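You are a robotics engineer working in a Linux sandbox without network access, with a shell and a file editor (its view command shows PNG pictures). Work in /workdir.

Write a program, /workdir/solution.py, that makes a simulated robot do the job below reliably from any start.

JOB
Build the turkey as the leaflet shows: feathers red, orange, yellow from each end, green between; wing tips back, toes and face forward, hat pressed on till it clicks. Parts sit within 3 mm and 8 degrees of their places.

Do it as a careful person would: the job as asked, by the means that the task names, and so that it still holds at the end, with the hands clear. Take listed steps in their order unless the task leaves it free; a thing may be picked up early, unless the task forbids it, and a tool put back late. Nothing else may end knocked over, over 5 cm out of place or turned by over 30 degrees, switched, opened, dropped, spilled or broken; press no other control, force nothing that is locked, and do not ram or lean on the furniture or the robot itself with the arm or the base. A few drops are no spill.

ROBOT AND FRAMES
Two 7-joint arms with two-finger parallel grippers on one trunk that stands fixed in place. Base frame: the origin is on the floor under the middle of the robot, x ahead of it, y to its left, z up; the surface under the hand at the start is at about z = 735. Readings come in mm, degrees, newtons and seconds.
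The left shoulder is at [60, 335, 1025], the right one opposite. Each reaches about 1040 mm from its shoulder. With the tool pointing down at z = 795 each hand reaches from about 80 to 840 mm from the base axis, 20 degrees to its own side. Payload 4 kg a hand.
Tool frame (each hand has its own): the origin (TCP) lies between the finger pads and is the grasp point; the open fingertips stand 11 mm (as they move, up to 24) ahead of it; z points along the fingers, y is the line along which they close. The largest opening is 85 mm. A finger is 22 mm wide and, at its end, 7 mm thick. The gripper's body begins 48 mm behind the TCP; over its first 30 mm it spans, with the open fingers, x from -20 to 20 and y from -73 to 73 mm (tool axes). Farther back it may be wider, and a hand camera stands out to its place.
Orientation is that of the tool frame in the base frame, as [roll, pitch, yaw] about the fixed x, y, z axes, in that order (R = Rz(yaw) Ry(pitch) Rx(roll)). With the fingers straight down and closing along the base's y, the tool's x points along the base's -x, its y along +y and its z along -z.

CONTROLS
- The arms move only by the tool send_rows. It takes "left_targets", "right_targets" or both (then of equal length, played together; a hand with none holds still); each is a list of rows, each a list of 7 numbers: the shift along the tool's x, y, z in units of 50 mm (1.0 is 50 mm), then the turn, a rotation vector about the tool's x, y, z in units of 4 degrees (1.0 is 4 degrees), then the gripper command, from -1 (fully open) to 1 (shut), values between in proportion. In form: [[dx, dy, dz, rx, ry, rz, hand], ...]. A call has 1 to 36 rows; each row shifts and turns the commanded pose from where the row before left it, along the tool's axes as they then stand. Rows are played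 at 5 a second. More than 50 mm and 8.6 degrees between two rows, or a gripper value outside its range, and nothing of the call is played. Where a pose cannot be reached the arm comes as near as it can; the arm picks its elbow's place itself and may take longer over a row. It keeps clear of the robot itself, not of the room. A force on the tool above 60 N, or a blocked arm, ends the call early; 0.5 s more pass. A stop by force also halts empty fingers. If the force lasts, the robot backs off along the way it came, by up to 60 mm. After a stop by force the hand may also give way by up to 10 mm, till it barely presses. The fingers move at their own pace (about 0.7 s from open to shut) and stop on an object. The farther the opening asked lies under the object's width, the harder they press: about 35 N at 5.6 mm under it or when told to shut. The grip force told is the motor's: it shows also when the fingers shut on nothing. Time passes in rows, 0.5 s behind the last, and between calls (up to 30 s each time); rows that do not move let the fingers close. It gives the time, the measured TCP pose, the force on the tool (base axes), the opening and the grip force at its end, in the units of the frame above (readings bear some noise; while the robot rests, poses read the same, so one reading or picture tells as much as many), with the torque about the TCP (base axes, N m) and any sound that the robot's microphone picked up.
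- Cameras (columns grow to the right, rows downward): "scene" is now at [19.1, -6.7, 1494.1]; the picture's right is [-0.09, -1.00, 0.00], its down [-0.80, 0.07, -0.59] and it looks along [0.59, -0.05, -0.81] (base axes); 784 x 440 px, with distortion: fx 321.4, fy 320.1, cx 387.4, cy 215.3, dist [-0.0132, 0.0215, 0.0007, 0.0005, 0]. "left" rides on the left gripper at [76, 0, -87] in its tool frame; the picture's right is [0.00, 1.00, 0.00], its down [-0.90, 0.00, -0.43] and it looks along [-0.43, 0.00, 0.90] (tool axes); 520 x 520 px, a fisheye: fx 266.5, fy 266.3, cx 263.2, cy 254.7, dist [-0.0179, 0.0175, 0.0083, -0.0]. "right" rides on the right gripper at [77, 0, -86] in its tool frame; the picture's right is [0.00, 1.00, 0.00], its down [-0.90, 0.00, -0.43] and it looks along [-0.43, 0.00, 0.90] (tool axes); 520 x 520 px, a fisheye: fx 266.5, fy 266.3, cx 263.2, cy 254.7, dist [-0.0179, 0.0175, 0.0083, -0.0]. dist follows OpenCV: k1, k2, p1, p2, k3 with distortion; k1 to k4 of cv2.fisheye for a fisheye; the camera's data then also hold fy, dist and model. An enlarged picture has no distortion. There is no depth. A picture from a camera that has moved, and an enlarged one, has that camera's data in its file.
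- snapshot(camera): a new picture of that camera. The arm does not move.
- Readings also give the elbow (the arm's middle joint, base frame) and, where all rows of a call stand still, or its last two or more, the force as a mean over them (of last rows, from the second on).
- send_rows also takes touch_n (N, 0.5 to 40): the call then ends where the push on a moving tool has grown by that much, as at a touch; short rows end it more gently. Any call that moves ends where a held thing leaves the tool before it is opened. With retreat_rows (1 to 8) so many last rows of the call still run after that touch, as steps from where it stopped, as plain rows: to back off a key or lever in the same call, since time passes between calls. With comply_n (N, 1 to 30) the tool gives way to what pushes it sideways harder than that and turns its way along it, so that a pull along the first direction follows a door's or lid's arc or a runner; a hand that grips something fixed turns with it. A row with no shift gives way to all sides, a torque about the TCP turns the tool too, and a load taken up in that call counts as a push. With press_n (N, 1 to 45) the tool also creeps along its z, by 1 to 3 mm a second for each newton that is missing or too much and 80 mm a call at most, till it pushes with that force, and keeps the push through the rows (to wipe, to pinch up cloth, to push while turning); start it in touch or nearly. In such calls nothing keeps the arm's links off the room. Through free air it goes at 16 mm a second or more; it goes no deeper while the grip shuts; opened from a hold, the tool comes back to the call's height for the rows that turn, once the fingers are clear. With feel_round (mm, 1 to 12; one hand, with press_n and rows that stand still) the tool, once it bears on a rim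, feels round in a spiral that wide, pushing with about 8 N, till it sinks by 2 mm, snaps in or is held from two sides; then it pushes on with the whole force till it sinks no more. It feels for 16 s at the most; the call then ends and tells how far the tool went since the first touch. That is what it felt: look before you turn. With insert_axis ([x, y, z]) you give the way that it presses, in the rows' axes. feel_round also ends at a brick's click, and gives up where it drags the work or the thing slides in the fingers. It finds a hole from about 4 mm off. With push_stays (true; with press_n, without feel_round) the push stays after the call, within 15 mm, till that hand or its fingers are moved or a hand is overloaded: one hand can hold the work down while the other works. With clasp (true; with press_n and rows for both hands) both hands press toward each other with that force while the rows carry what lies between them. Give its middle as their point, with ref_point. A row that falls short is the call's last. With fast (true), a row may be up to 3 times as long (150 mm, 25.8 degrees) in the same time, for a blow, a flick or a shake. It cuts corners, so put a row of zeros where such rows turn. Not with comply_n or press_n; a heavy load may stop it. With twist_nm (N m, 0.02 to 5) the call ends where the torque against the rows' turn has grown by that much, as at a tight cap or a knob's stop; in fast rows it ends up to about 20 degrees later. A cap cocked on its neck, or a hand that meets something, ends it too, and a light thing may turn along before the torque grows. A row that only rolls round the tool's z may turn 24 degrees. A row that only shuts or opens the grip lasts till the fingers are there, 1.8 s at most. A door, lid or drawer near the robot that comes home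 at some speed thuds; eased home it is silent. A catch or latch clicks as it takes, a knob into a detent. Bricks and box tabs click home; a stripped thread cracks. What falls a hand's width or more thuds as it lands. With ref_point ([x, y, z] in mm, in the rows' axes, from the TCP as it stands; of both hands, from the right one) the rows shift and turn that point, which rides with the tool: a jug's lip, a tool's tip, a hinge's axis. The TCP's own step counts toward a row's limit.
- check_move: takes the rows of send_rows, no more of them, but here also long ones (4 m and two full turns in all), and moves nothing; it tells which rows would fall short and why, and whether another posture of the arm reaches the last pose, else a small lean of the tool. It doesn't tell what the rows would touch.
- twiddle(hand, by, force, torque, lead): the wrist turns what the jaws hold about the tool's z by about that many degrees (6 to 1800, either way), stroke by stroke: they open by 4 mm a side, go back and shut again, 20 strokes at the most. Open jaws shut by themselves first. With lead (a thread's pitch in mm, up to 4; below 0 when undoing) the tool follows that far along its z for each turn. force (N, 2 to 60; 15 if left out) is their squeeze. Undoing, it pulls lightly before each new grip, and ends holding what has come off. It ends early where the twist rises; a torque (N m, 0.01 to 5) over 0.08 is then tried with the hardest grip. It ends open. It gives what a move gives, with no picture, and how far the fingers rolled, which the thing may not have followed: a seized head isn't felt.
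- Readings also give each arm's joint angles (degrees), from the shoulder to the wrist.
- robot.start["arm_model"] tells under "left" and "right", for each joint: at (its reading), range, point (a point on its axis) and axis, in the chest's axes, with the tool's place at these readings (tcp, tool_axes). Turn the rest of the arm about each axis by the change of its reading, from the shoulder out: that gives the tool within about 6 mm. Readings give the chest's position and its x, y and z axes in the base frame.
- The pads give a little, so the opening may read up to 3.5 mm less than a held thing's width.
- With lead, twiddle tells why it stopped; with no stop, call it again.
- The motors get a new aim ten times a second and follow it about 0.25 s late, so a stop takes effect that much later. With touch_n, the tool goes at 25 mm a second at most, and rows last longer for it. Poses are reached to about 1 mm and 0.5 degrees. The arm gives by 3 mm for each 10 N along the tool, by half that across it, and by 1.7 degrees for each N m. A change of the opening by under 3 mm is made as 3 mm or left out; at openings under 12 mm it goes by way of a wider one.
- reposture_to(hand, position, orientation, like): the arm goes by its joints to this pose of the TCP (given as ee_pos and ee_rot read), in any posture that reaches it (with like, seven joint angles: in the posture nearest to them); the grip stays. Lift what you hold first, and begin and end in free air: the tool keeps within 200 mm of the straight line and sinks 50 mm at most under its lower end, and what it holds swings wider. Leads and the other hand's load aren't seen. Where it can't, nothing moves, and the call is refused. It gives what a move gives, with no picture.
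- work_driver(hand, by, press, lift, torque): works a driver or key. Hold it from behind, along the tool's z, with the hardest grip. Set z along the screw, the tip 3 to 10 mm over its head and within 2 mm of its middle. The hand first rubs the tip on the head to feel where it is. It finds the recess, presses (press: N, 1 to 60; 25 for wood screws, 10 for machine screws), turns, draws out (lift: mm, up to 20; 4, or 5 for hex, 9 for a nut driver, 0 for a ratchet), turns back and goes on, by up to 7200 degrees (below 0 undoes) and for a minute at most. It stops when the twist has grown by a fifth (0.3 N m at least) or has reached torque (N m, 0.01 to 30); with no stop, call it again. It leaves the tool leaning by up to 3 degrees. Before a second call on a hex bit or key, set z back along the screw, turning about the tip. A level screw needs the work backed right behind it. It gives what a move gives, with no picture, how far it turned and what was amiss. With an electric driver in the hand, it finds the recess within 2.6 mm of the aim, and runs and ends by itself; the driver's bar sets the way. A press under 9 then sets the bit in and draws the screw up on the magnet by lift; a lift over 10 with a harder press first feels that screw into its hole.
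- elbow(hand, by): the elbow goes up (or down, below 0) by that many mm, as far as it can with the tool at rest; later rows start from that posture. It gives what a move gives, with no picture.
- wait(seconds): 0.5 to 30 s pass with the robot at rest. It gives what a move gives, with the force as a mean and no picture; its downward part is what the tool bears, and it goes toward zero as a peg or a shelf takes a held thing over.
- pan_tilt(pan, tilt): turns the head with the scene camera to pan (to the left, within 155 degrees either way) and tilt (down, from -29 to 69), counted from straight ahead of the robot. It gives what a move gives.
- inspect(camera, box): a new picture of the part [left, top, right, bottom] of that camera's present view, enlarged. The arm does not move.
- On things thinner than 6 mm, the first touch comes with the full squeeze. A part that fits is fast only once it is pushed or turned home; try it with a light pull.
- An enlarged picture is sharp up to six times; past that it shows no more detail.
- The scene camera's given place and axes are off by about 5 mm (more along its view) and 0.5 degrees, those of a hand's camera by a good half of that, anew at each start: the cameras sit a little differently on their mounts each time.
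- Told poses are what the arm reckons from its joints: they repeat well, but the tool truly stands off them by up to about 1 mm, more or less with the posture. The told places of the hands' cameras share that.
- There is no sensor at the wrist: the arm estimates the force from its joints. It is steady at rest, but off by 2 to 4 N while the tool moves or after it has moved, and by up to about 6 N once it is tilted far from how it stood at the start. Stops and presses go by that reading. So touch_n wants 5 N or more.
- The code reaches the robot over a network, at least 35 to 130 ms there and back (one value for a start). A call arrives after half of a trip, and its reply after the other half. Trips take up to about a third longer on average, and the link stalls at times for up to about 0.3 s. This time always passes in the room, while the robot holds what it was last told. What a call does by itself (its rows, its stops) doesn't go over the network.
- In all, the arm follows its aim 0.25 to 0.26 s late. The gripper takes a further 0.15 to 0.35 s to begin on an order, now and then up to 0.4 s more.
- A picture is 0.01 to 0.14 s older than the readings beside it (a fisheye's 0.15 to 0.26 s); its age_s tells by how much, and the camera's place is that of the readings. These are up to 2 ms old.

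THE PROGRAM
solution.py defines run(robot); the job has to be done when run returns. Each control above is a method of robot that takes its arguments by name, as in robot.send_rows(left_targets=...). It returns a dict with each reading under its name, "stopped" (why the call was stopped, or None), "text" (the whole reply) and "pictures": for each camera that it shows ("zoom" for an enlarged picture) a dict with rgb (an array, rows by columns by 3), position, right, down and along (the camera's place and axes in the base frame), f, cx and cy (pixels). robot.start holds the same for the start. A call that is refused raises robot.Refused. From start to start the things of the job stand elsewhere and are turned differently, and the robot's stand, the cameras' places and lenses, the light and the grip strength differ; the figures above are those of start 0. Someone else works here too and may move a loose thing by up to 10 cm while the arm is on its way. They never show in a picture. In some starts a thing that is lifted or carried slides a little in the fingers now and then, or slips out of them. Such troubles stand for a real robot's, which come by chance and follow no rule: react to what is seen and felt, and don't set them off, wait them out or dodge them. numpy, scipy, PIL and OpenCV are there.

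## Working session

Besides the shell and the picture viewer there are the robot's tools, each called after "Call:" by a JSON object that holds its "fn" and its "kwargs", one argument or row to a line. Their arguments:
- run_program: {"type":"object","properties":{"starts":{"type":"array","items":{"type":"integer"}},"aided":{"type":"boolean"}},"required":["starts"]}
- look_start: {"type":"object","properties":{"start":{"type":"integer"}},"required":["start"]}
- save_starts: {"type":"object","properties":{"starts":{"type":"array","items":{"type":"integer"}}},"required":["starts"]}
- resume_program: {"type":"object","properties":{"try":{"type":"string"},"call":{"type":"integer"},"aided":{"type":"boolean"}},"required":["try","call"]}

Start 0 reads:
time_s: 0.0
left_ee_pos: [528.9, 125.5, 977.7]
left_ee_rot: [-180.0, 0.0, 180.0]
left_contact_force: [0.0, 0.0, 0.0]
left_moment: [0.0, 0.0, 0.0]
left_width: 85.2
left_finger_force: 0.1
left_joint angles: [3.8, 34.9, -34.6, 77.2, 19.7, 74.0, 141.1]
left_elbow: [297.1, 321.1, 1372.0]
right_ee_pos: [455.9, -295.4, 1052.6]
right_ee_rot: [179.9, 0.0, 180.0]
right_contact_force: [0.0, 0.0, 0.0]
right_moment: [0.0, 0.0, 0.0]
right_width: 85.2
right_finger_force: 0.0
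right_joint angles: [-44.6, 35.9, -85.7, 89.3, 35.8, 87.9, 138.6]
right_elbow: [224.0, -508.0, 1368.9]
chest position: [0.0, 0.2, 1024.7]
chest axes: [[1.0, -0.0002, 0.0], [0.0002, 1.0, 0.0], [0.0, 0.0, 1.0]]
head pan, tilt: [-5.1, 53.8]
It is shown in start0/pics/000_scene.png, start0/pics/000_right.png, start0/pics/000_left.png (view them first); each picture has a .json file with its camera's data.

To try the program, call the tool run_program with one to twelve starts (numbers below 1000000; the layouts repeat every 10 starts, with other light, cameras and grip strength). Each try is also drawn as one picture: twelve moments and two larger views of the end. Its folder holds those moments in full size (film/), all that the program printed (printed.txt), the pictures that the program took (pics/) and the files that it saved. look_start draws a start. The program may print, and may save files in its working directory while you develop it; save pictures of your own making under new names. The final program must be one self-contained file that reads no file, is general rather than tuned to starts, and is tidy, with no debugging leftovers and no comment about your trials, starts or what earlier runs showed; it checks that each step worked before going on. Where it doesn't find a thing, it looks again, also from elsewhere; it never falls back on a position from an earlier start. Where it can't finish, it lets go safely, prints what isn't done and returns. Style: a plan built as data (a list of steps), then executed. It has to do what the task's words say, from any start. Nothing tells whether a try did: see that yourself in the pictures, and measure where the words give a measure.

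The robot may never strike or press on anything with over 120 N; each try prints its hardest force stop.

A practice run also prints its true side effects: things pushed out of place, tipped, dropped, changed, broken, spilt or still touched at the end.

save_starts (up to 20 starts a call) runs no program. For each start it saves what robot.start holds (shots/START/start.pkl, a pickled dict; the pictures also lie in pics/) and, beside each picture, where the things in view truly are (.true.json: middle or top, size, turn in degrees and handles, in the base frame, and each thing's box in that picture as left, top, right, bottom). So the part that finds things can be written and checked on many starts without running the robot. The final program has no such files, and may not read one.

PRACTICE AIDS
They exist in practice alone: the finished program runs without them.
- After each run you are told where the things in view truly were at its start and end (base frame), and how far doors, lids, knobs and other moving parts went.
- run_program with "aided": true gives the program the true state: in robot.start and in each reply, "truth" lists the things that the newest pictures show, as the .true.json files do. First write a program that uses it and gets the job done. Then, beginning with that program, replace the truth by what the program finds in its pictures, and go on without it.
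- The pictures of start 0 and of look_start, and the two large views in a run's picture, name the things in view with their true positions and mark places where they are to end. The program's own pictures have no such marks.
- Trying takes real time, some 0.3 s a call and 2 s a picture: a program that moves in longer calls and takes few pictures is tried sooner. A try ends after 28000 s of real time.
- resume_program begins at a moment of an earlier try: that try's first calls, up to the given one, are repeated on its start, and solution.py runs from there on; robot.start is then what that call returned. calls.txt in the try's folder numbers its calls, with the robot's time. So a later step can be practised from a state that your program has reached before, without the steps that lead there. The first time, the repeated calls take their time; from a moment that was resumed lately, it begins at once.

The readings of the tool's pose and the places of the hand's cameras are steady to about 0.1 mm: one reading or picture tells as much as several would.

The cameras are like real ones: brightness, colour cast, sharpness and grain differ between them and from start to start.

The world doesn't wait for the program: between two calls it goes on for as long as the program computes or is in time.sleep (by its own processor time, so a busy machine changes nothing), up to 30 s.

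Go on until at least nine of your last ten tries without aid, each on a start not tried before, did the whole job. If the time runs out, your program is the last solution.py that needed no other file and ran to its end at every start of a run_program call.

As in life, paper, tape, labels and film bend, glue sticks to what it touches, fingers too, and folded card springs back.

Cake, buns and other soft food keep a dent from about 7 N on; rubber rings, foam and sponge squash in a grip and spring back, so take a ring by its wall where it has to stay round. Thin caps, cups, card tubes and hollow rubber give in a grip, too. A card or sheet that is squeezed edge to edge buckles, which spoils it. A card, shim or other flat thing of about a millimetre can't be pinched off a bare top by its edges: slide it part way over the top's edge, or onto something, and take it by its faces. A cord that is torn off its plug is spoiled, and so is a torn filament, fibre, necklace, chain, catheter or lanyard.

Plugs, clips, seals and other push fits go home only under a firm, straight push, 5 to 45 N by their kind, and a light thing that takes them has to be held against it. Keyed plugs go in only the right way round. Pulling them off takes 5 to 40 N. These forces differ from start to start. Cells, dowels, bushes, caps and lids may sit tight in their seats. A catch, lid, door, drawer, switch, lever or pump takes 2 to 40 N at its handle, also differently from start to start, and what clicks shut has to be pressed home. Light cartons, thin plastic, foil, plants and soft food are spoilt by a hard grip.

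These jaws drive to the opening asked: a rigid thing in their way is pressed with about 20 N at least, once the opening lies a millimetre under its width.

```bash
cd /workdir; ls -laR . | head -50; cat start0/pics/*.json; nproc; free -g; python3 -c "import cv2, scipy, numpy, sys; print(cv2.__version__, scipy.__version__, numpy.__version__, sys.version)"
```

```text
.:
total 16
drwxr-xr-x  4 agent agent 4096 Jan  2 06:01 .
drwxr-xr-x 22 root  root  4096 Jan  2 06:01 ..
drwxr-xr-x  2 agent agent 4096 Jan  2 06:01 pics
drwxr-xr-x  3 agent agent 4096 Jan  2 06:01 start0

./pics:
total 8
drwxr-xr-x 2 agent agent 4096 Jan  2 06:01 .
drwxr-xr-x 4 agent agent 4096 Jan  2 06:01 ..

./start0:
total 12
drwxr-xr-x 3 agent agent 4096 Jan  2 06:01 .
drwxr-xr-x 4 agent agent 4096 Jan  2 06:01 ..
drwxr-xr-x 2 agent agent 4096 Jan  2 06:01 pics

./start0/pics:
total 1164
drwxr-xr-x 2 agent agent   4096 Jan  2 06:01 .
drwxr-xr-x 3 agent agent   4096 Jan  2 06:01 ..
-rw-r--r-- 1 agent agent    266 Jan  1  1970 000_left.json
-rw-r--r-- 1 agent agent 390918 Jan  1  1970 000_left.png
-rw-r--r-- 1 agent agent    269 Jan  1  1970 000_right.json
-rw-r--r-- 1 agent agent 349975 Jan  1  1970 000_right.png
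-rw-r--r-- 1 agent agent    271 Jan  1  1970 000_scene.json
-rw-r--r-- 1 agent agent 422884 Jan  1  1970 000_scene.png
{"position": [452.8, 124.3, 1064.1], "right": [0.0009, 1.0, 0.001], "down": [0.9021, -0.0013, 0.4315], "along": [0.4315, 0.0005, -0.9021], "f": 266.5, "cx": 263.2, "cy": 254.7, "fy": 266.3, "dist": [-0.0179, 0.0175, 0.0083, -0.0], "model": "fisheye", "age_s": 0.168}{"position": [379.1, -294.8, 1138.7], "right": [-0.0004, 1.0, 0.0024], "down": [0.9016, -0.0007, 0.4326], "along": [0.4326, 0.0024, -0.9016], "f": 266.5, "cx": 263.2, "cy": 254.7, "fy": 266.3, "dist": [-0.0179, 0.0175, 0.0083, -0.0], "model": "fisheye", "age_s": 0.218}{"position": [19.1, -6.7, 1494.1], "right": [-0.0885, -0.9961, 0.0], "down": [-0.8042, 0.0715, -0.59], "along": [0.5877, -0.0522, -0.8074], "f": 321.4, "cx": 387.4, "cy": 215.3, "fy": 320.1, "dist": [-0.0132, 0.0215, 0.0007, 0.0005, 0], "model": "radial", "age_s": 0.093}2
               total        used        free      shared  buff/cache   available
Mem:               3           0           3           0           0           3
Swap:              0           0           0
4.12.0 1.16.1 2.3.5 3.13.15 (main, Aug  5 2026, 12:25:43) [GCC 15.3.0]
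```

View /workdir/start0/pics/000_scene.png

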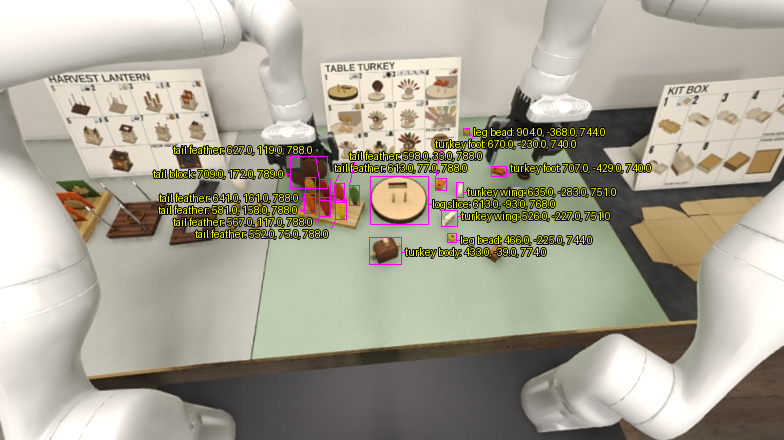

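View /workdir/start0/pics/000_left.png

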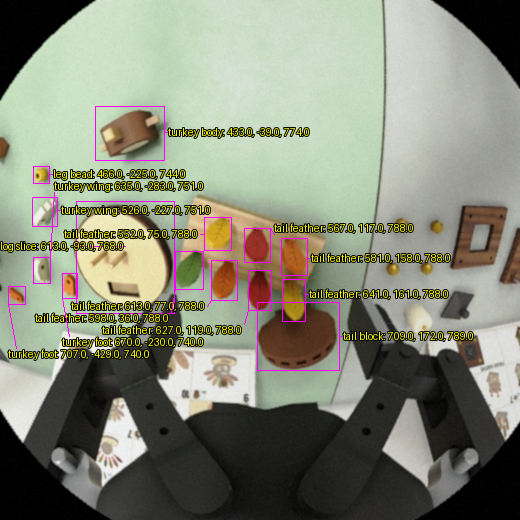

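View /workdir/start0/pics/000_right.png

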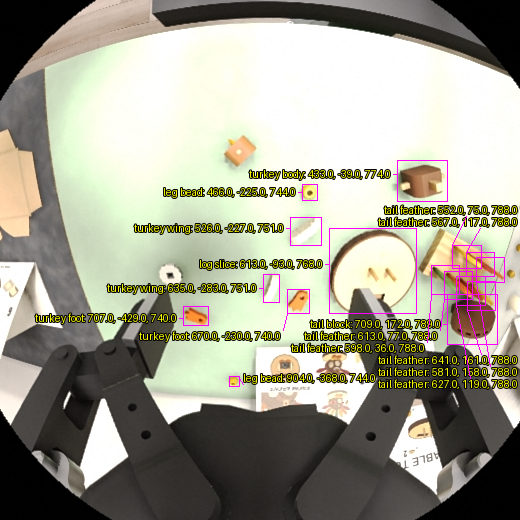

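Call:
{"fn": "save_starts", "kwargs": {
  "starts": [0,1,2,3,4,5,6,7,8,9,10,11,12,13,14,15,16,17,18,19]
}}

```text
shots/0: start.pkl, pics/000_scene.true.json, pics/000_right.true.json, pics/000_left.true.json
shots/1: start.pkl, pics/000_scene.true.json, pics/000_right.true.json, pics/000_left.true.json
shots/2: start.pkl, pics/000_scene.true.json, pics/000_right.true.json, pics/000_left.true.json
shots/3: start.pkl, pics/000_scene.true.json, pics/000_right.true.json, pics/000_left.true.json
shots/4: start.pkl, pics/000_scene.true.json, pics/000_right.true.json, pics/000_left.true.json
shots/5: start.pkl, pics/000_scene.true.json, pics/000_right.true.json, pics/000_left.true.json
shots/6: start.pkl, pics/000_scene.true.json, pics/000_right.true.json, pics/000_left.true.json
shots/7: start.pkl, pics/000_scene.true.json, pics/000_right.true.json, pics/000_left.true.json
shots/8: start.pkl, pics/000_scene.true.json, pics/000_right.true.json, pics/000_left.true.json
shots/9: start.pkl, pics/000_scene.true.json, pics/000_right.true.json, pics/000_left.true.json
shots/10: start.pkl, pics/000_scene.true.json, pics/000_right.true.json, pics/000_left.true.json
shots/11: start.pkl, pics/000_scene.true.json, pics/000_right.true.json, pics/000_left.true.json
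shots/12: start.pkl, pics/000_scene.true.json, pics/000_right.true.json, pics/000_left.true.json
shots/13: start.pkl, pics/000_scene.true.json, pics/000_right.true.json, pics/000_left.true.json
shots/14: start.pkl, pics/000_scene.true.json, pics/000_right.true.json, pics/000_left.true.json
shots/15: start.pkl, pics/000_scene.true.json, pics/000_right.true.json, pics/000_left.true.json
shots/16: start.pkl, pics/000_scene.true.json, pics/000_right.true.json, pics/000_left.true.json
shots/17: start.pkl, pics/000_scene.true.json, pics/000_right.true.json, pics/000_left.true.json
shots/18: start.pkl, pics/000_scene.true.json, pics/000_right.true.json, pics/000_left.true.json
shots/19: start.pkl, pics/000_scene.true.json, pics/000_right.true.json, pics/000_left.true.json
```

Call:
{"fn": "look_start", "kwargs": {
  "start": 1
}}

```text
time_s: 0.0
left_ee_pos: [464.7, 281.4, 1084.2]
left_ee_rot: [-180.0, 0.0, -180.0]
left_contact_force: [0.0, 0.0, 0.0]
left_moment: [0.0, 0.0, 0.0]
left_width: 85.2
left_finger_force: 0.0
left_joint angles: [-29.3, 19.9, -51.4, 83.1, 15.5, 84.5, 158.1]
left_elbow: [177.0, 403.9, 1422.2]
right_ee_pos: [449.9, -94.4, 1044.9]
right_ee_rot: [-180.0, 0.0, -180.0]
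right_contact_force: [0.0, 0.0, 0.0]
right_moment: [0.0, 0.0, 0.0]
right_width: 85.2
right_finger_force: 0.0
right_joint angles: [9.9, 23.8, -32.4, 80.4, 12.8, 79.4, 137.6]
right_elbow: [225.9, -307.9, 1411.0]
chest position: [-0.1, -0.1, 1024.7]
chest axes: [[1.0, 0.0, 0.0], [0.0, 1.0, 0.0], [0.0, 0.0, 1.0]]
head pan, tilt: [-2.2, 50.9]
pictures: runs/002_start1/pics/000_scene.png, runs/002_start1/pics/000_right.png, runs/002_start1/pics/000_left.png
```

```bash
cd /workdir; ls -R shots/0 runs; cat shots/0/pics/000_scene.true.json; echo; python3 -c "
import pickle
s=pickle.load(open('shots/0/start.pkl','rb'))
for k,v in s.items():
    if k=='pictures':
        for c,p in v.items(): print(c,{a:(b if a!='rgb' else b.shape) for a,b in p.items()})
    else: print(k,v)
"
```

```text
runs:
002_start1

runs/002_start1:
pics

runs/002_start1/pics:
000_left.json
000_left.png
000_right.json
000_right.png
000_scene.json
000_scene.png

shots/0:
pics
start.pkl

shots/0/pics:
000_left.json
000_left.png
000_left.true.json
000_right.json
000_right.png
000_right.true.json
000_scene.json
000_scene.png
000_scene.true.json
{"time_s": 0.0, "things": [{"name": "log slice", "centre": [613.0, -93.0, 768.0], "size": [168.0, 168.0, 66.0], "yaw": -92.0, "tilt": 0, "foot_top_z": [735.0, 801.0], "box": [370, 176, 428, 224]}, {"name": "tail block", "centre": [709.0, 172.0, 789.0], "size": [112.0, 24.0, 108.0], "yaw": -75.0, "tilt": 0, "foot_top_z": [735.0, 843.0], "box": [290, 156, 327, 188]}, {"name": "tail feather", "centre": [567.0, 117.0, 788.0], "size": [28.0, 6.0, 96.0], "yaw": -109.0, "tilt": 0, "foot_top_z": [740.0, 836.0], "box": [319, 197, 330, 216]}, {"name": "tail feather", "centre": [613.0, 77.0, 788.0], "size": [28.0, 6.0, 96.0], "yaw": -109.0, "tilt": 0, "foot_top_z": [740.0, 836.0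], "box": [334, 183, 344, 202]}, {"name": "tail feather", "centre": [552.0, 75.0, 788.0], "size": [28.0, 6.0, 96.0], "yaw": -109.0, "tilt": 0, "foot_top_z": [740.0, 836.0], "box": [335, 200, 346, 219]}, {"name": "tail feather", "centre": [598.0, 36.0, 788.0], "size": [28.0, 6.0, 96.0], "yaw": -109.0, "tilt": 0, "foot_top_z": [740.0, 836.0], "box": [349, 185, 359, 205]}, {"name": "tail feather", "centre": [641.0, 161.0, 788.0], "size": [28.0, 6.0, 96.0], "yaw": -109.0, "tilt": 0, "foot_top_z": [740.0, 836.0], "box": [305, 177, 315, 197]}, {"name": "tail feather", "centre": [581.0, 158.0, 788.0], "size": [28.0, 6.0, 96.0], "yaw": -109.0, "tilt": 0, "foot_top_z": [740.0, 836.0], "box": [304, 193, 315, 213]}, {"name": "tail feather", "centre": [627.0, 119.0, 788.0], "size": [28.0, 6.0, 96.0], "yaw": -109.0, "tilt": 0, "foot_top_z": [740.0, 836.0], "box": [319, 179, 330, 200]}, {"name": "turkey foot", "centre": [670.0, -230.0, 740.0], "size": [28.0, 48.0, 10.0], "yaw": 65.0, "tilt": 0, "foot_top_z": [735.0, 745.0], "box": [435, 178, 446, 190]}, {"name": "leg bead", "centre": [904.0, -368.0, 744.0], "size": [22.0, 21.0, 18.0], "yaw": 94.0, "tilt": 0, "foot_top_z": [735.0, 753.0], "box": [463, 128, 469, 135]}, {"name": "turkey wing", "centre": [526.0, -227.0, 751.0], "size": [55.0, 12.0, 33.0], "yaw": 126.0, "tilt": 0, "foot_top_z": [735.0, 768.0], "box": [441, 210, 457, 226]}, {"name": "turkey foot", "centre": [707.0, -429.0, 740.0], "size": [28.0, 48.0, 10.0], "yaw": -26.0, "tilt": 0, "foot_top_z": [735.0, 745.0], "box": [491, 166, 506, 176]}, {"name": "leg bead", "centre": [466.0, -225.0, 744.0], "size": [22.0, 21.0, 18.0], "yaw": -2.0, "tilt": 0, "foot_top_z": [735.0, 753.0], "box": [447, 233, 456, 242]}, {"name": "turkey wing", "centre": [635.0, -283.0, 751.0], "size": [55.0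, 12.0, 33.0], "yaw": -18.0, "tilt": 0, "foot_top_z": [735.0, 768.0], "box": [456, 182, 463, 197]}, {"name": "turkey body", "centre": [433.0, -39.0, 774.0], "size": [88.0, 36.0, 78.0], "yaw": 108.0, "tilt": 0, "foot_top_z": [735.0, 813.0], "box": [369, 237, 401, 264]}]}
stopped None
text time_s: 0.0
left_ee_pos: [528.9, 125.5, 977.7]
left_ee_rot: [-180.0, 0.0, 180.0]
left_contact_force: [0.0, 0.0, 0.0]
left_moment: [0.0, 0.0, 0.0]
left_width: 85.2
left_finger_force: 0.1
left_joint angles: [3.8, 34.9, -34.6, 77.2, 19.7, 74.0, 141.1]
left_elbow: [297.1, 321.1, 1372.0]
right_ee_pos: [455.9, -295.4, 1052.6]
right_ee_rot: [179.9, 0.0, 180.0]
right_contact_force: [0.0, 0.0, 0.0]
right_moment: [0.0, 0.0, 0.0]
right_width: 85.2
right_finger_force: 0.0
right_joint angles: [-44.6, 35.9, -85.7, 89.3, 35.8, 87.9, 138.6]
right_elbow: [224.0, -508.0, 1368.9]
chest position: [0.0, 0.2, 1024.7]
chest axes: [[1.0, -0.0002, 0.0], [0.0002, 1.0, 0.0], [0.0, 0.0, 1.0]]
head pan, tilt: [-5.1, 53.8]
time_s 0.0
left_ee_pos [528.9, 125.5, 977.7]
left_ee_rot [-180.0, 0.0, 180.0]
left_contact_force [0.0, 0.0, 0.0]
left_moment [0.0, 0.0, 0.0]
left_width 85.2
left_finger_force 0.1
left_joint angles [3.8, 34.9, -34.6, 77.2, 19.7, 74.0, 141.1]
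left_elbow [297.1, 321.1, 1372.0]
right_ee_pos [455.9, -295.4, 1052.6]
right_ee_rot [179.9, 0.0, 180.0]
right_contact_force [0.0, 0.0, 0.0]
right_moment [0.0, 0.0, 0.0]
right_width 85.2
right_finger_force 0.0
right_joint angles [-44.6, 35.9, -85.7, 89.3, 35.8, 87.9, 138.6]
right_elbow [224.0, -508.0, 1368.9]
chest position [0.0, 0.2, 1024.7]
chest axes [[1.0, -0.0002, 0.0], [0.0002, 1.0, 0.0], [0.0, 0.0, 1.0]]
head pan, tilt [-5.1, 53.8]
scene {'position': array([  19.1,   -6.7, 1494.1]), 'right': array([-0.0885, -0.9961,  0.    ]), 'down': array([-0.8042,  0.0715, -0.59  ]), 'along': array([ 0.5877, -0.0522, -0.8074]), 'f': 321.4, 'cx': 387.4, 'cy': 215.3, 'fy': 320.1, 'dist': array([-0.0132,  0.0215,  0.0007,  0.0005,  0.    ]), 'model': 'radial', 'age_s': 0.093, 'rgb': (440, 784, 3)}
right {'position': array([ 379.1, -294.8, 1138.7]), 'right': array([-4.0e-04,  1.0e+00,  2.4e-03]), 'down': array([ 9.016e-01, -7.000e-04,  4.326e-01]), 'along': array([ 0.4326,  0.0024, -0.9016]), 'f': 266.5, 'cx': 263.2, 'cy': 254.7, 'fy': 266.3, 'dist': array([-0.0179,  0.0175,  0.0083, -0.    ]), 'model': 'fisheye', 'age_s': 0.218, 'rgb': (520, 520, 3)}
left {'position': array([ 452.8,  124.3, 1064.1]), 'right': array([9.e-04, 1.e+00, 1.e-03]), 'down': array([ 0.9021, -0.0013,  0.4315]), 'along': array([ 4.315e-01,  5.000e-04, -9.021e-01]), 'f': 266.5, 'cx': 263.2, 'cy': 254.7, 'fy': 266.3, 'dist': array([-0.0179,  0.0175,  0.0083, -0.    ]), 'model': 'fisheye', 'age_s': 0.168, 'rgb': (520, 520, 3)}
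arm_model {'left': {'at': [3.79, 34.85, -34.59, 77.17, 19.72, 73.95, 141.05], 'range': [[-175.0, 175.0], [-126.0, 126.0], [-175.0, 175.0], [2.0, 145.0], [-175.0, 175.0], [-117.0, 117.0], [-175.0, 175.0]], 'point': [[60.0, 330.0, -128.4], [60.4, 335.4, 0.0], [180.7, 333.8, 172.6], [297.4, 320.8, 347.4], [449.8, 189.8, 291.8], [528.9, 125.7, 262.5], [528.8, 125.5, 95.1]], 'axis': [[0.0, 0.0, -1.0], [0.0661, 0.9978, 0.0], [0.5702, -0.0378, 0.8206], [0.5193, 0.7907, -0.3244], [0.7473, -0.6042, -0.2765], [0.6287, 0.7776, -0.0001], [-0.0001, 0.0, -1.0]], 'slides': [False, False, False, False, False, False, False], 'tcp': [528.7, 125.5, -47.0], 'tool_axes': [[-1.0, 0.0001, 0.0001], [0.0001, 1.0, 0.0], [-0.0001, 0.0, -1.0]]}, 'right': {'at': [-44.64, 35.9, -85.67, 89.34, 35.79, 87.92, 138.59], 'range': [[-175.0, 175.0], [-126.0, 126.0], [-175.0, 175.0], [2.0, 145.0], [-175.0, 175.0], [-117.0, 117.0], [-175.0, 175.0]], 'point': [[60.0, -330.0, -128.4], [56.2, -333.8, 0.0], [139.5, -425.0, 170.4], [224.0, -507.8, 344.6], [376.7, -365.9, 341.0], [456.0, -295.6, 337.3], [456.0, -295.3, 169.8]], 'axis': [[0.0, 0.0, 1.0], [0.7027, 0.7115, 0.0], [-0.4172, 0.412, -0.81], [-0.5217, 0.6213, 0.5847], [-0.7489, -0.6617, 0.035], [-0.6621, 0.7494, 0.0004], [-0.0007, -0.0011, 1.0]], 'slides': [False, False, False, False, False, False, False], 'tcp': [456.1, -295.2, 27.8], 'tool_axes': [[-1.0, -0.0009, -0.0007], [-0.0009, 1.0, 0.0011], [0.0007, 0.0011, -1.0]]}}
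```

View /workdir/runs/002_start1/pics/000_scene.png

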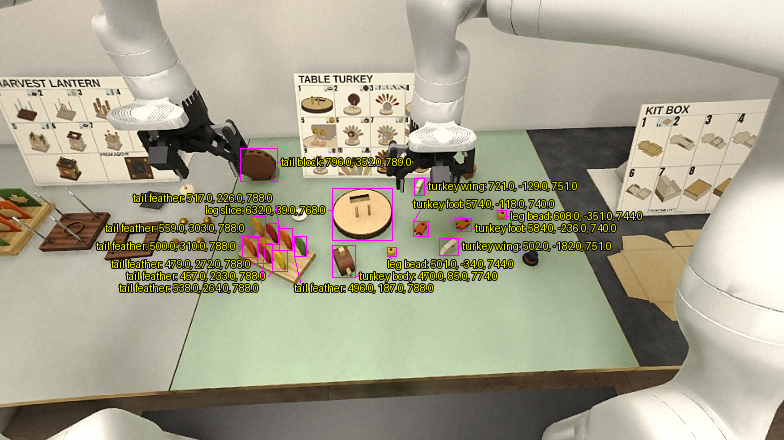

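```bash
cd /workdir; cat > solution.py <<'EOF'
import numpy as np, cv2, json
from PIL import Image
def run(robot):
    s=robot.start
    print(json.dumps(s.get('truth'),default=str))
    # move the arms aside
    r=robot.send_rows(left_targets=[[0,1,-0.3,0,0,0,-1]]*4, right_targets=[[0,-1,-0.3,0,0,0,-1]]*4)
    print(r['text'])
    print(r.keys())
    r=robot.snapshot(camera='scene')
    print(r['text'])
    print(json.dumps(r.get('truth'),default=str))
    for box in [[310,50,470,180],[315,55,395,120],[390,55,470,120],[315,110,395,175],[390,110,470,175],[280,140,420,240],[360,160,520,280]]:
        r=robot.inspect(camera='scene',box=box)
        print(r['text'])
        print({k:(v if k!='rgb' else v.shape) for k,v in r['pictures']['zoom'].items()})
        print(json.dumps(r.get('truth'),default=str))
EOF
```

```text
(no output)
```

Call:
{"fn": "run_program", "kwargs": {
  "starts": [0],
  "aided": true
}}

```text
start 0: the program crashed; ended at 0 s after 1 calls; force stops 0; side effects: none; picture: runs/003_start0/film.png
truly, at the start (base frame, mm): log slice middle [613.0, -93.0, 768.0], turned -92.0 degrees; tail block middle [709.0, 172.0, 789.0], turned -75.0 degrees; tail feather middle [567.0, 117.0, 788.0], turned -109.0 degrees; tail feather middle [613.0, 77.0, 788.0], turned -109.0 degrees; tail feather middle [552.0, 75.0, 788.0], turned -109.0 degrees; tail feather middle [598.0, 36.0, 788.0], turned -109.0 degrees; tail feather middle [641.0, 161.0, 788.0], turned -109.0 degrees; tail feather middle [581.0, 158.0, 788.0], turned -109.0 degrees; tail feather middle [627.0, 119.0, 788.0], turned -109.0 degrees; turkey foot middle [670.0, -230.0, 740.0], turned 65.0 degrees; leg bead middle [904.0, -368.0, 744.0], turned 94.0 degrees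; turkey wing middle [526.0, -227.0, 751.0], turned 126.0 degrees; turkey foot middle [707.0, -429.0, 740.0], turned -26.0 degrees; leg bead middle [466.0, -225.0, 744.0], turned -2.0 degrees; turkey wing middle [635.0, -283.0, 751.0], turned -18.0 degrees; turkey body middle [433.0, -39.0, 774.0], turned 108.0 degrees
truly, at the end (base frame, mm): log slice middle [613.0, -93.0, 768.0], turned -92.0 degrees; tail block middle [709.0, 172.0, 789.0], turned -75.0 degrees; tail feather middle [567.0, 117.0, 788.0], turned -109.0 degrees; tail feather middle [613.0, 77.0, 788.0], turned -109.0 degrees; tail feather middle [552.0, 75.0, 788.0], turned -109.0 degrees; tail feather middle [598.0, 36.0, 788.0], turned -109.0 degrees; tail feather middle [641.0, 161.0, 788.0], turned -109.0 degrees; tail feather middle [581.0, 158.0, 788.0], turned -109.0 degrees; tail feather middle [627.0, 119.0, 788.0], turned -109.0 degrees; turkey foot middle [670.0, -230.0, 740.0], turned 65.0 degrees; leg bead middle [904.0, -368.0, 744.0], turned 94.0 degrees; turkey wing middle [526.0, -227.0, 751.0], turned 126.0 degrees; turkey foot middle [707.0, -429.0, 740.0], turned -26.0 degrees; leg bead middle [466.0, -225.0, 744.0], turned -2.0 degrees; turkey wing middle [635.0, -283.0, 751.0], turned -18.0 degrees; turkey body middle [433.0, -39.0, 774.0], turned 108.0 degrees
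_top_z": [740.0, 836.0]}, {"name": "tail feather", "centre": [613.0, 77.0, 788.0], "size": [28.0, 6.0, 96.0], "yaw": -109.0, "tilt": 0, "foot_top_z": [740.0, 836.0]}, {"name": "tail feather", "centre": [552.0, 75.0, 788.0], "size": [28.0, 6.0, 96.0], "yaw": -109.0, "tilt": 0, "foot_top_z": [740.0, 836.0]}, {"name": "tail feather", "centre": [598.0, 36.0, 788.0], "size": [28.0, 6.0, 96.0], "yaw": -109.0, "tilt": 0, "foot_top_z": [740.0, 836.0]}, {"name": "tail feather", "centre": [641.0, 161.0, 788.0], "size": [28.0, 6.0, 96.0], "yaw": -109.0, "tilt": 0, "foot_top_z": [740.0, 836.0]}, {"name": "tail feather", "centre": [581.0, 158.0, 788.0], "size": [28.0, 6.0, 96.0], "yaw": -109.0, "tilt": 0, "foot_top_z": [740.0, 836.0]}, {"name": "tail feather", "centre": [627.0, 119.0, 788.0], "size": [28.0, 6.0, 96.0], "yaw": -109.0, "tilt": 0, "foot_top_z": [740.0, 836.0]}, {"name": "turkey foot", "centre": [670.0, -230.0, 740.0], "size": [28.0, 48.0, 10.0], "yaw": 65.0, "tilt": 0, "foot_top_z": [735.0, 745.0]}, {"name": "leg bead", "centre": [904.0, -368.0, 744.0], "size": [22.0, 21.0, 18.0], "yaw": 94.0, "tilt": 0, "foot_top_z": [735.0, 753.0]}, {"name": "turkey wing", "centre": [526.0, -227.0, 751.0], "size": [55.0, 12.0, 33.0], "yaw": 126.0, "tilt": 0, "foot_top_z": [735.0, 768.0]}, {"name": "turkey foot", "centre": [707.0, -429.0, 740.0], "size": [28.0, 48.0, 10.0], "yaw": -26.0, "tilt": 0, "foot_top_z": [735.0, 745.0]}, {"name": "leg bead", "centre": [466.0, -225.0, 744.0], "size": [22.0, 21.0, 18.0], "yaw": -2.0, "tilt": 0, "foot_top_z": [735.0, 753.0]}, {"name": "turkey wing", "centre": [635.0, -283.0, 751.0], "size": [55.0, 12.0, 33.0], "yaw": -18.0, "tilt": 0, "foot_top_z": [735.0, 768.0]}, {"name": "turkey body", "centre": [433.0, -39.0, 774.0], "size": [88.0, 36.0, 78.0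], "yaw": 108.0, "tilt": 0, "foot_top_z": [735.0, 813.0]}]
Traceback (most recent call last):
  File "solution.py", line 7, in run
    r=robot.send_rows(left_targets=[[0,1,-0.3,0,0,0,-1]]*4, right_targets=[[0,-1,-0.3,0,0,0,-1]]*4)
Refused: row 1 steps farther than a row can; nothing moved
```

```bash
cd /workdir; sed -i 's/\[0,1,-0.3,0,0,0,-1\]\]\*4/[0,0.9,-0.3,0,0,0,-1]]*5/; s/\[0,-1,-0.3,0,0,0,-1\]\]\*4/[0,-0.9,-0.3,0,0,0,-1]]*5/' solution.py; sed -i '/json.dumps/d' solution.py; cat solution.py
```

```text
import numpy as np, cv2, json
from PIL import Image
def run(robot):
    s=robot.start
    # move the arms aside
    r=robot.send_rows(left_targets=[[0,0.9,-0.3,0,0,0,-1]]*5, right_targets=[[0,-0.9,-0.3,0,0,0,-1]]*5)
    print(r['text'])
    print(r.keys())
    r=robot.snapshot(camera='scene')
    print(r['text'])
    for box in [[310,50,470,180],[315,55,395,120],[390,55,470,120],[315,110,395,175],[390,110,470,175],[280,140,420,240],[360,160,520,280]]:
        r=robot.inspect(camera='scene',box=box)
        print(r['text'])
        print({k:(v if k!='rgb' else v.shape) for k,v in r['pictures']['zoom'].items()})
```

Call:
{"fn": "run_program", "kwargs": {
  "starts": [0],
  "aided": true
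}}

```text
start 0: the program ran to its end; ended at 3 s after 9 calls; force stops 0; side effects: none; picture: runs/004_start0/film.png
truly, at the start (base frame, mm): log slice middle [613.0, -93.0, 768.0], turned -92.0 degrees; tail block middle [709.0, 172.0, 789.0], turned -75.0 degrees; tail feather middle [567.0, 117.0, 788.0], turned -109.0 degrees; tail feather middle [613.0, 77.0, 788.0], turned -109.0 degrees; tail feather middle [552.0, 75.0, 788.0], turned -109.0 degrees; tail feather middle [598.0, 36.0, 788.0], turned -109.0 degrees; tail feather middle [641.0, 161.0, 788.0], turned -109.0 degrees; tail feather middle [581.0, 158.0, 788.0], turned -109.0 degrees; tail feather middle [627.0, 119.0, 788.0], turned -109.0 degrees; turkey foot middle [670.0, -230.0, 740.0], turned 65.0 degrees; leg bead middle [904.0, -368.0, 744.0], turned 94.0 degrees; turkey wing middle [526.0, -227.0, 751.0], turned 126.0 degrees; turkey foot middle [707.0, -429.0, 740.0], turned -26.0 degrees; leg bead middle [466.0, -225.0, 744.0], turned -2.0 degrees; turkey wing middle [635.0, -283.0, 751.0], turned -18.0 degrees; turkey body middle [433.0, -39.0, 774.0], turned 108.0 degrees
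truly, at the end (base frame, mm): log slice middle [613.0, -93.0, 768.0], turned -92.0 degrees; tail block middle [709.0, 172.0, 789.0], turned -75.0 degrees; tail feather middle [567.0, 117.0, 788.0], turned -109.0 degrees; tail feather middle [613.0, 77.0, 788.0], turned -109.0 degrees; tail feather middle [552.0, 75.0, 788.0], turned -109.0 degrees; tail feather middle [598.0, 36.0, 788.0], turned -109.0 degrees; tail feather middle [641.0, 161.0, 788.0], turned -109.0 degrees; tail feather middle [581.0, 158.0, 788.0], turned -109.0 degrees; tail feather middle [627.0, 119.0, 788.0], turned -109.0 degrees; turkey foot middle [670.0, -230.0, 740.0], turned 65.0 degrees; leg bead middle [904.0, -368.0, 744.0], turned 94.0 degrees; turkey wing middle [526.0, -227.0, 751.0], turned 126.0 degrees; turkey foot middle [707.0, -429.0, 740.0], turned -26.0 degrees; leg bead middle [466.0, -225.0, 744.0], turned -2.0 degrees; turkey wing middle [635.0, -283.0, 751.0], turned -18.0 degrees; turkey body middle [433.0, -39.0, 774.0], turned 108.0 degrees
ft_finger_force', 'left_joint angles', 'left_elbow', 'right_ee_pos', 'right_ee_rot', 'right_contact_force', 'right_moment', 'right_width', 'right_finger_force', 'right_joint angles', 'right_elbow', "left joints allow a turn about the tool's z of", "right joints allow a turn about the tool's z of", 'chest position', 'chest axes', 'head pan, tilt', 'truth', 'pictures'])
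taken
3.38 times; it has an f, cx and cy of its own
{'position': array([  19.1,   -6.7, 1494.1]), 'right': array([-0.0883, -0.9961,  0.    ]), 'down': array([-0.8042,  0.0713, -0.59  ]), 'along': array([ 0.5877, -0.0521, -0.8074]), 'f': 1087.2, 'cx': 383.5, 'cy': 563.2, 'age_s': 0.074, 'rgb': (443, 784, 3)}
6.75 times; it has an f, cx and cy of its own
{'position': array([  19.1,   -6.6, 1494.1]), 'right': array([-0.0883, -0.9961,  0.    ]), 'down': array([-0.8042,  0.0713, -0.59  ]), 'along': array([ 0.5877, -0.0521, -0.8074]), 'f': 2170.5, 'cx': 611.4, 'cy': 1090.7, 'age_s': 0.078, 'rgb': (443, 784, 3)}
6.76 times; it has an f, cx and cy of its own
{'position': array([  19.1,   -6.7, 1494.1]), 'right': array([-0.0883, -0.9961,  0.    ]), 'down': array([-0.8042,  0.0713, -0.59  ]), 'along': array([ 0.5877, -0.0521, -0.8074]), 'f': 2173.2, 'cx': 103.6, 'cy': 1091.5, 'age_s': 0.094, 'rgb': (443, 784, 3)}
6.76 times; it has an f, cx and cy of its own
{'position': array([  19.1,   -6.7, 1494.1]), 'right': array([-0.0883, -0.9961,  0.    ]), 'down': array([-0.8042,  0.0713, -0.59  ]), 'along': array([ 0.5877, -0.0521, -0.8074]), 'f': 2173.2, 'cx': 611.4, 'cy': 716.9, 'age_s': 0.098, 'rgb': (443, 784, 3)}
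6.77 times; it has an f, cx and cy of its own
{'position': array([  19.1,   -6.7, 1494.1]), 'right': array([-0.0883, -0.9961,  0.    ]), 'down': array([-0.8042,  0.0713, -0.59  ]), 'along': array([ 0.5877, -0.0521, -0.8074]), 'f': 2175.8, 'cx': 103.0, 'cy': 717.2, 'age_s': 0.081, 'rgb': (443, 784, 3)}
4.41 times; it has an f, cx and cy of its own
{'position': array([  19.1,   -6.7, 1494.1]), 'right': array([-0.0883, -0.9961,  0.    ]), 'down': array([-0.8042,  0.0713, -0.59  ]), 'along': array([ 0.5877, -0.0521, -0.8074]), 'f': 1416.3, 'cx': 557.4, 'cy': 334.1, 'age_s': 0.085, 'rgb': (443, 784, 3)}
3.68 times; it has an f, cx and cy of its own
{'position': array([  19.1,   -6.7, 1494.1]), 'right': array([-0.0883, -0.9961,  0.    ]), 'down': array([-0.8042,  0.0713, -0.59  ]), 'along': array([ 0.5877, -0.0521, -0.8074]), 'f': 1181.2, 'cx': 198.2, 'cy': 204.4, 'age_s': 0.079, 'rgb': (443, 784, 3)}
```

View /workdir/runs/004_start0/film.png

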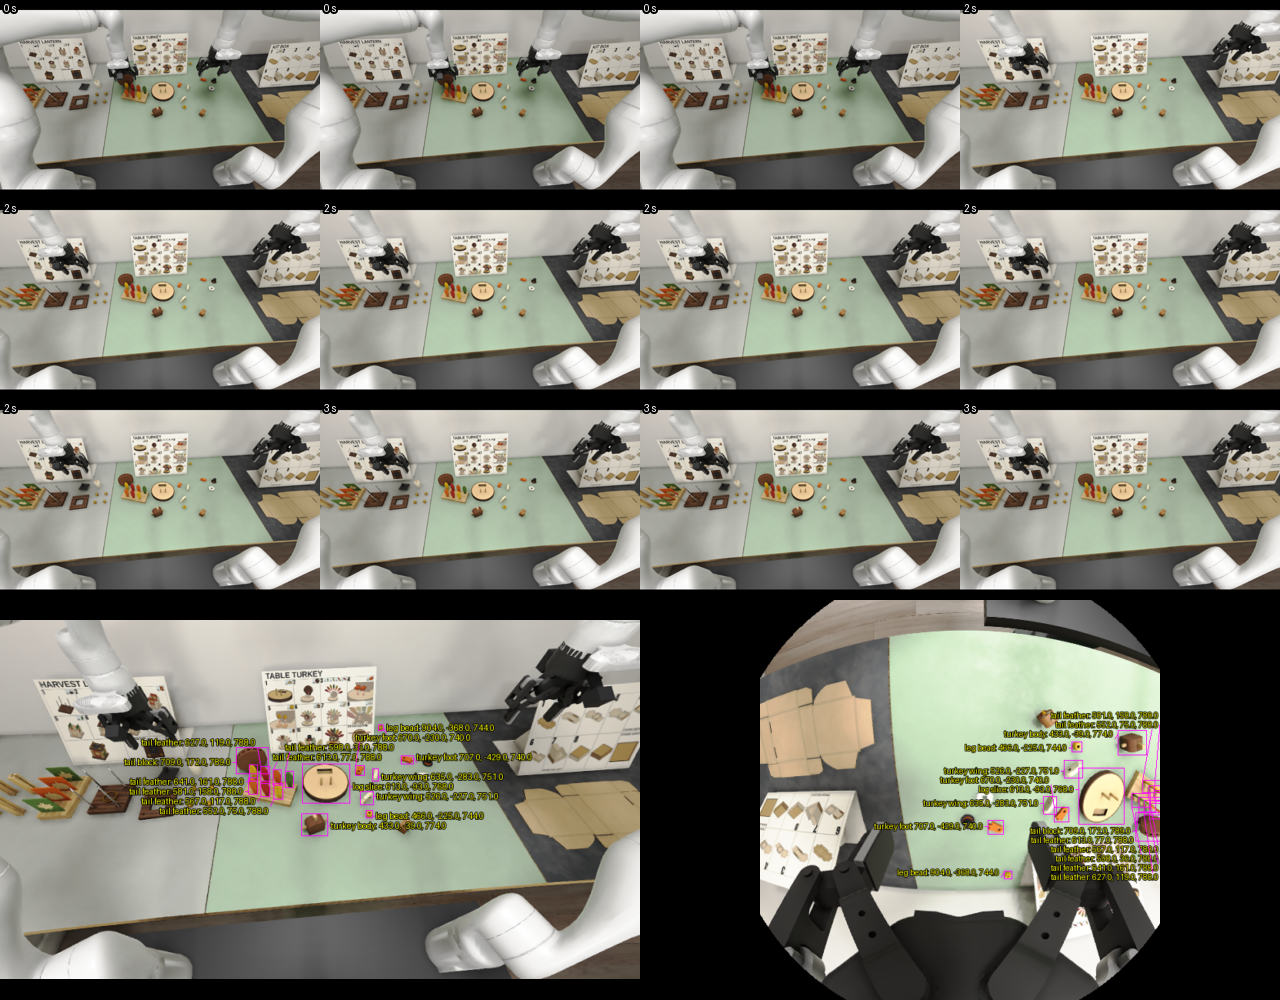

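View /workdir/runs/004_start0/pics/003_zoom.png

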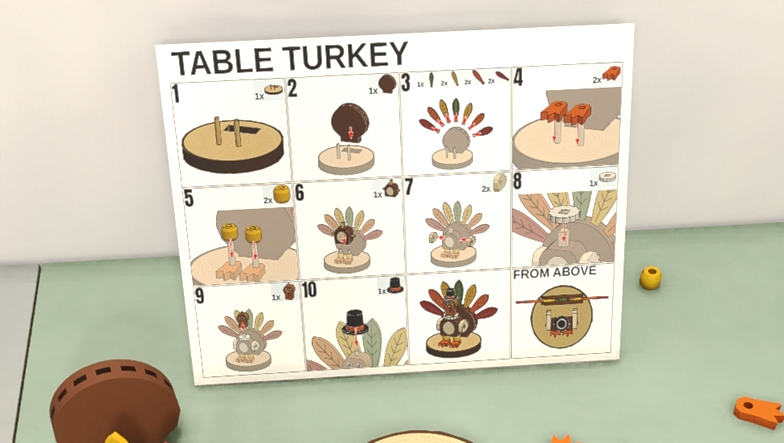

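```bash
cd /workdir; mkdir -p dev; cat > dev/mont.py <<'EOF'
import sys
from PIL import Image, ImageDraw
def mont(files,out,cols=2,scale=1.0,labels=True):
    ims=[Image.open(f).convert('RGB') if isinstance(f,str) else Image.fromarray(f) for f in files]
    ims=[i.resize((int(i.width*scale),int(i.height*scale)),Image.LANCZOS) if scale!=1 else i for i in ims]
    w=max(i.width for i in ims);h=max(i.height for i in ims)
    rows=(len(ims)+cols-1)//cols
    M=Image.new('RGB',(w*cols,h*rows))
    for k,i in enumerate(ims):
        M.paste(i,((k%cols)*w,(k//cols)*h))
        if labels and isinstance(files[k],str):
            ImageDraw.Draw(M).text(((k%cols)*w+2,(k//cols)*h+2),files[k].split('/')[-1],fill=(255,0,255))
    M.save(out)
if __name__=='__main__':
    mont(sys.argv[4:],sys.argv[1],int(sys.argv[2]),float(sys.argv[3]))
EOF
python3 dev/mont.py dev/m.png 2 1 runs/004_start0/pics/00[4-7]_zoom.png; python3 dev/mont.py dev/m2.png 2 1 runs/004_start0/pics/00[8-9]_zoom.png
```

```text
(no output)
```

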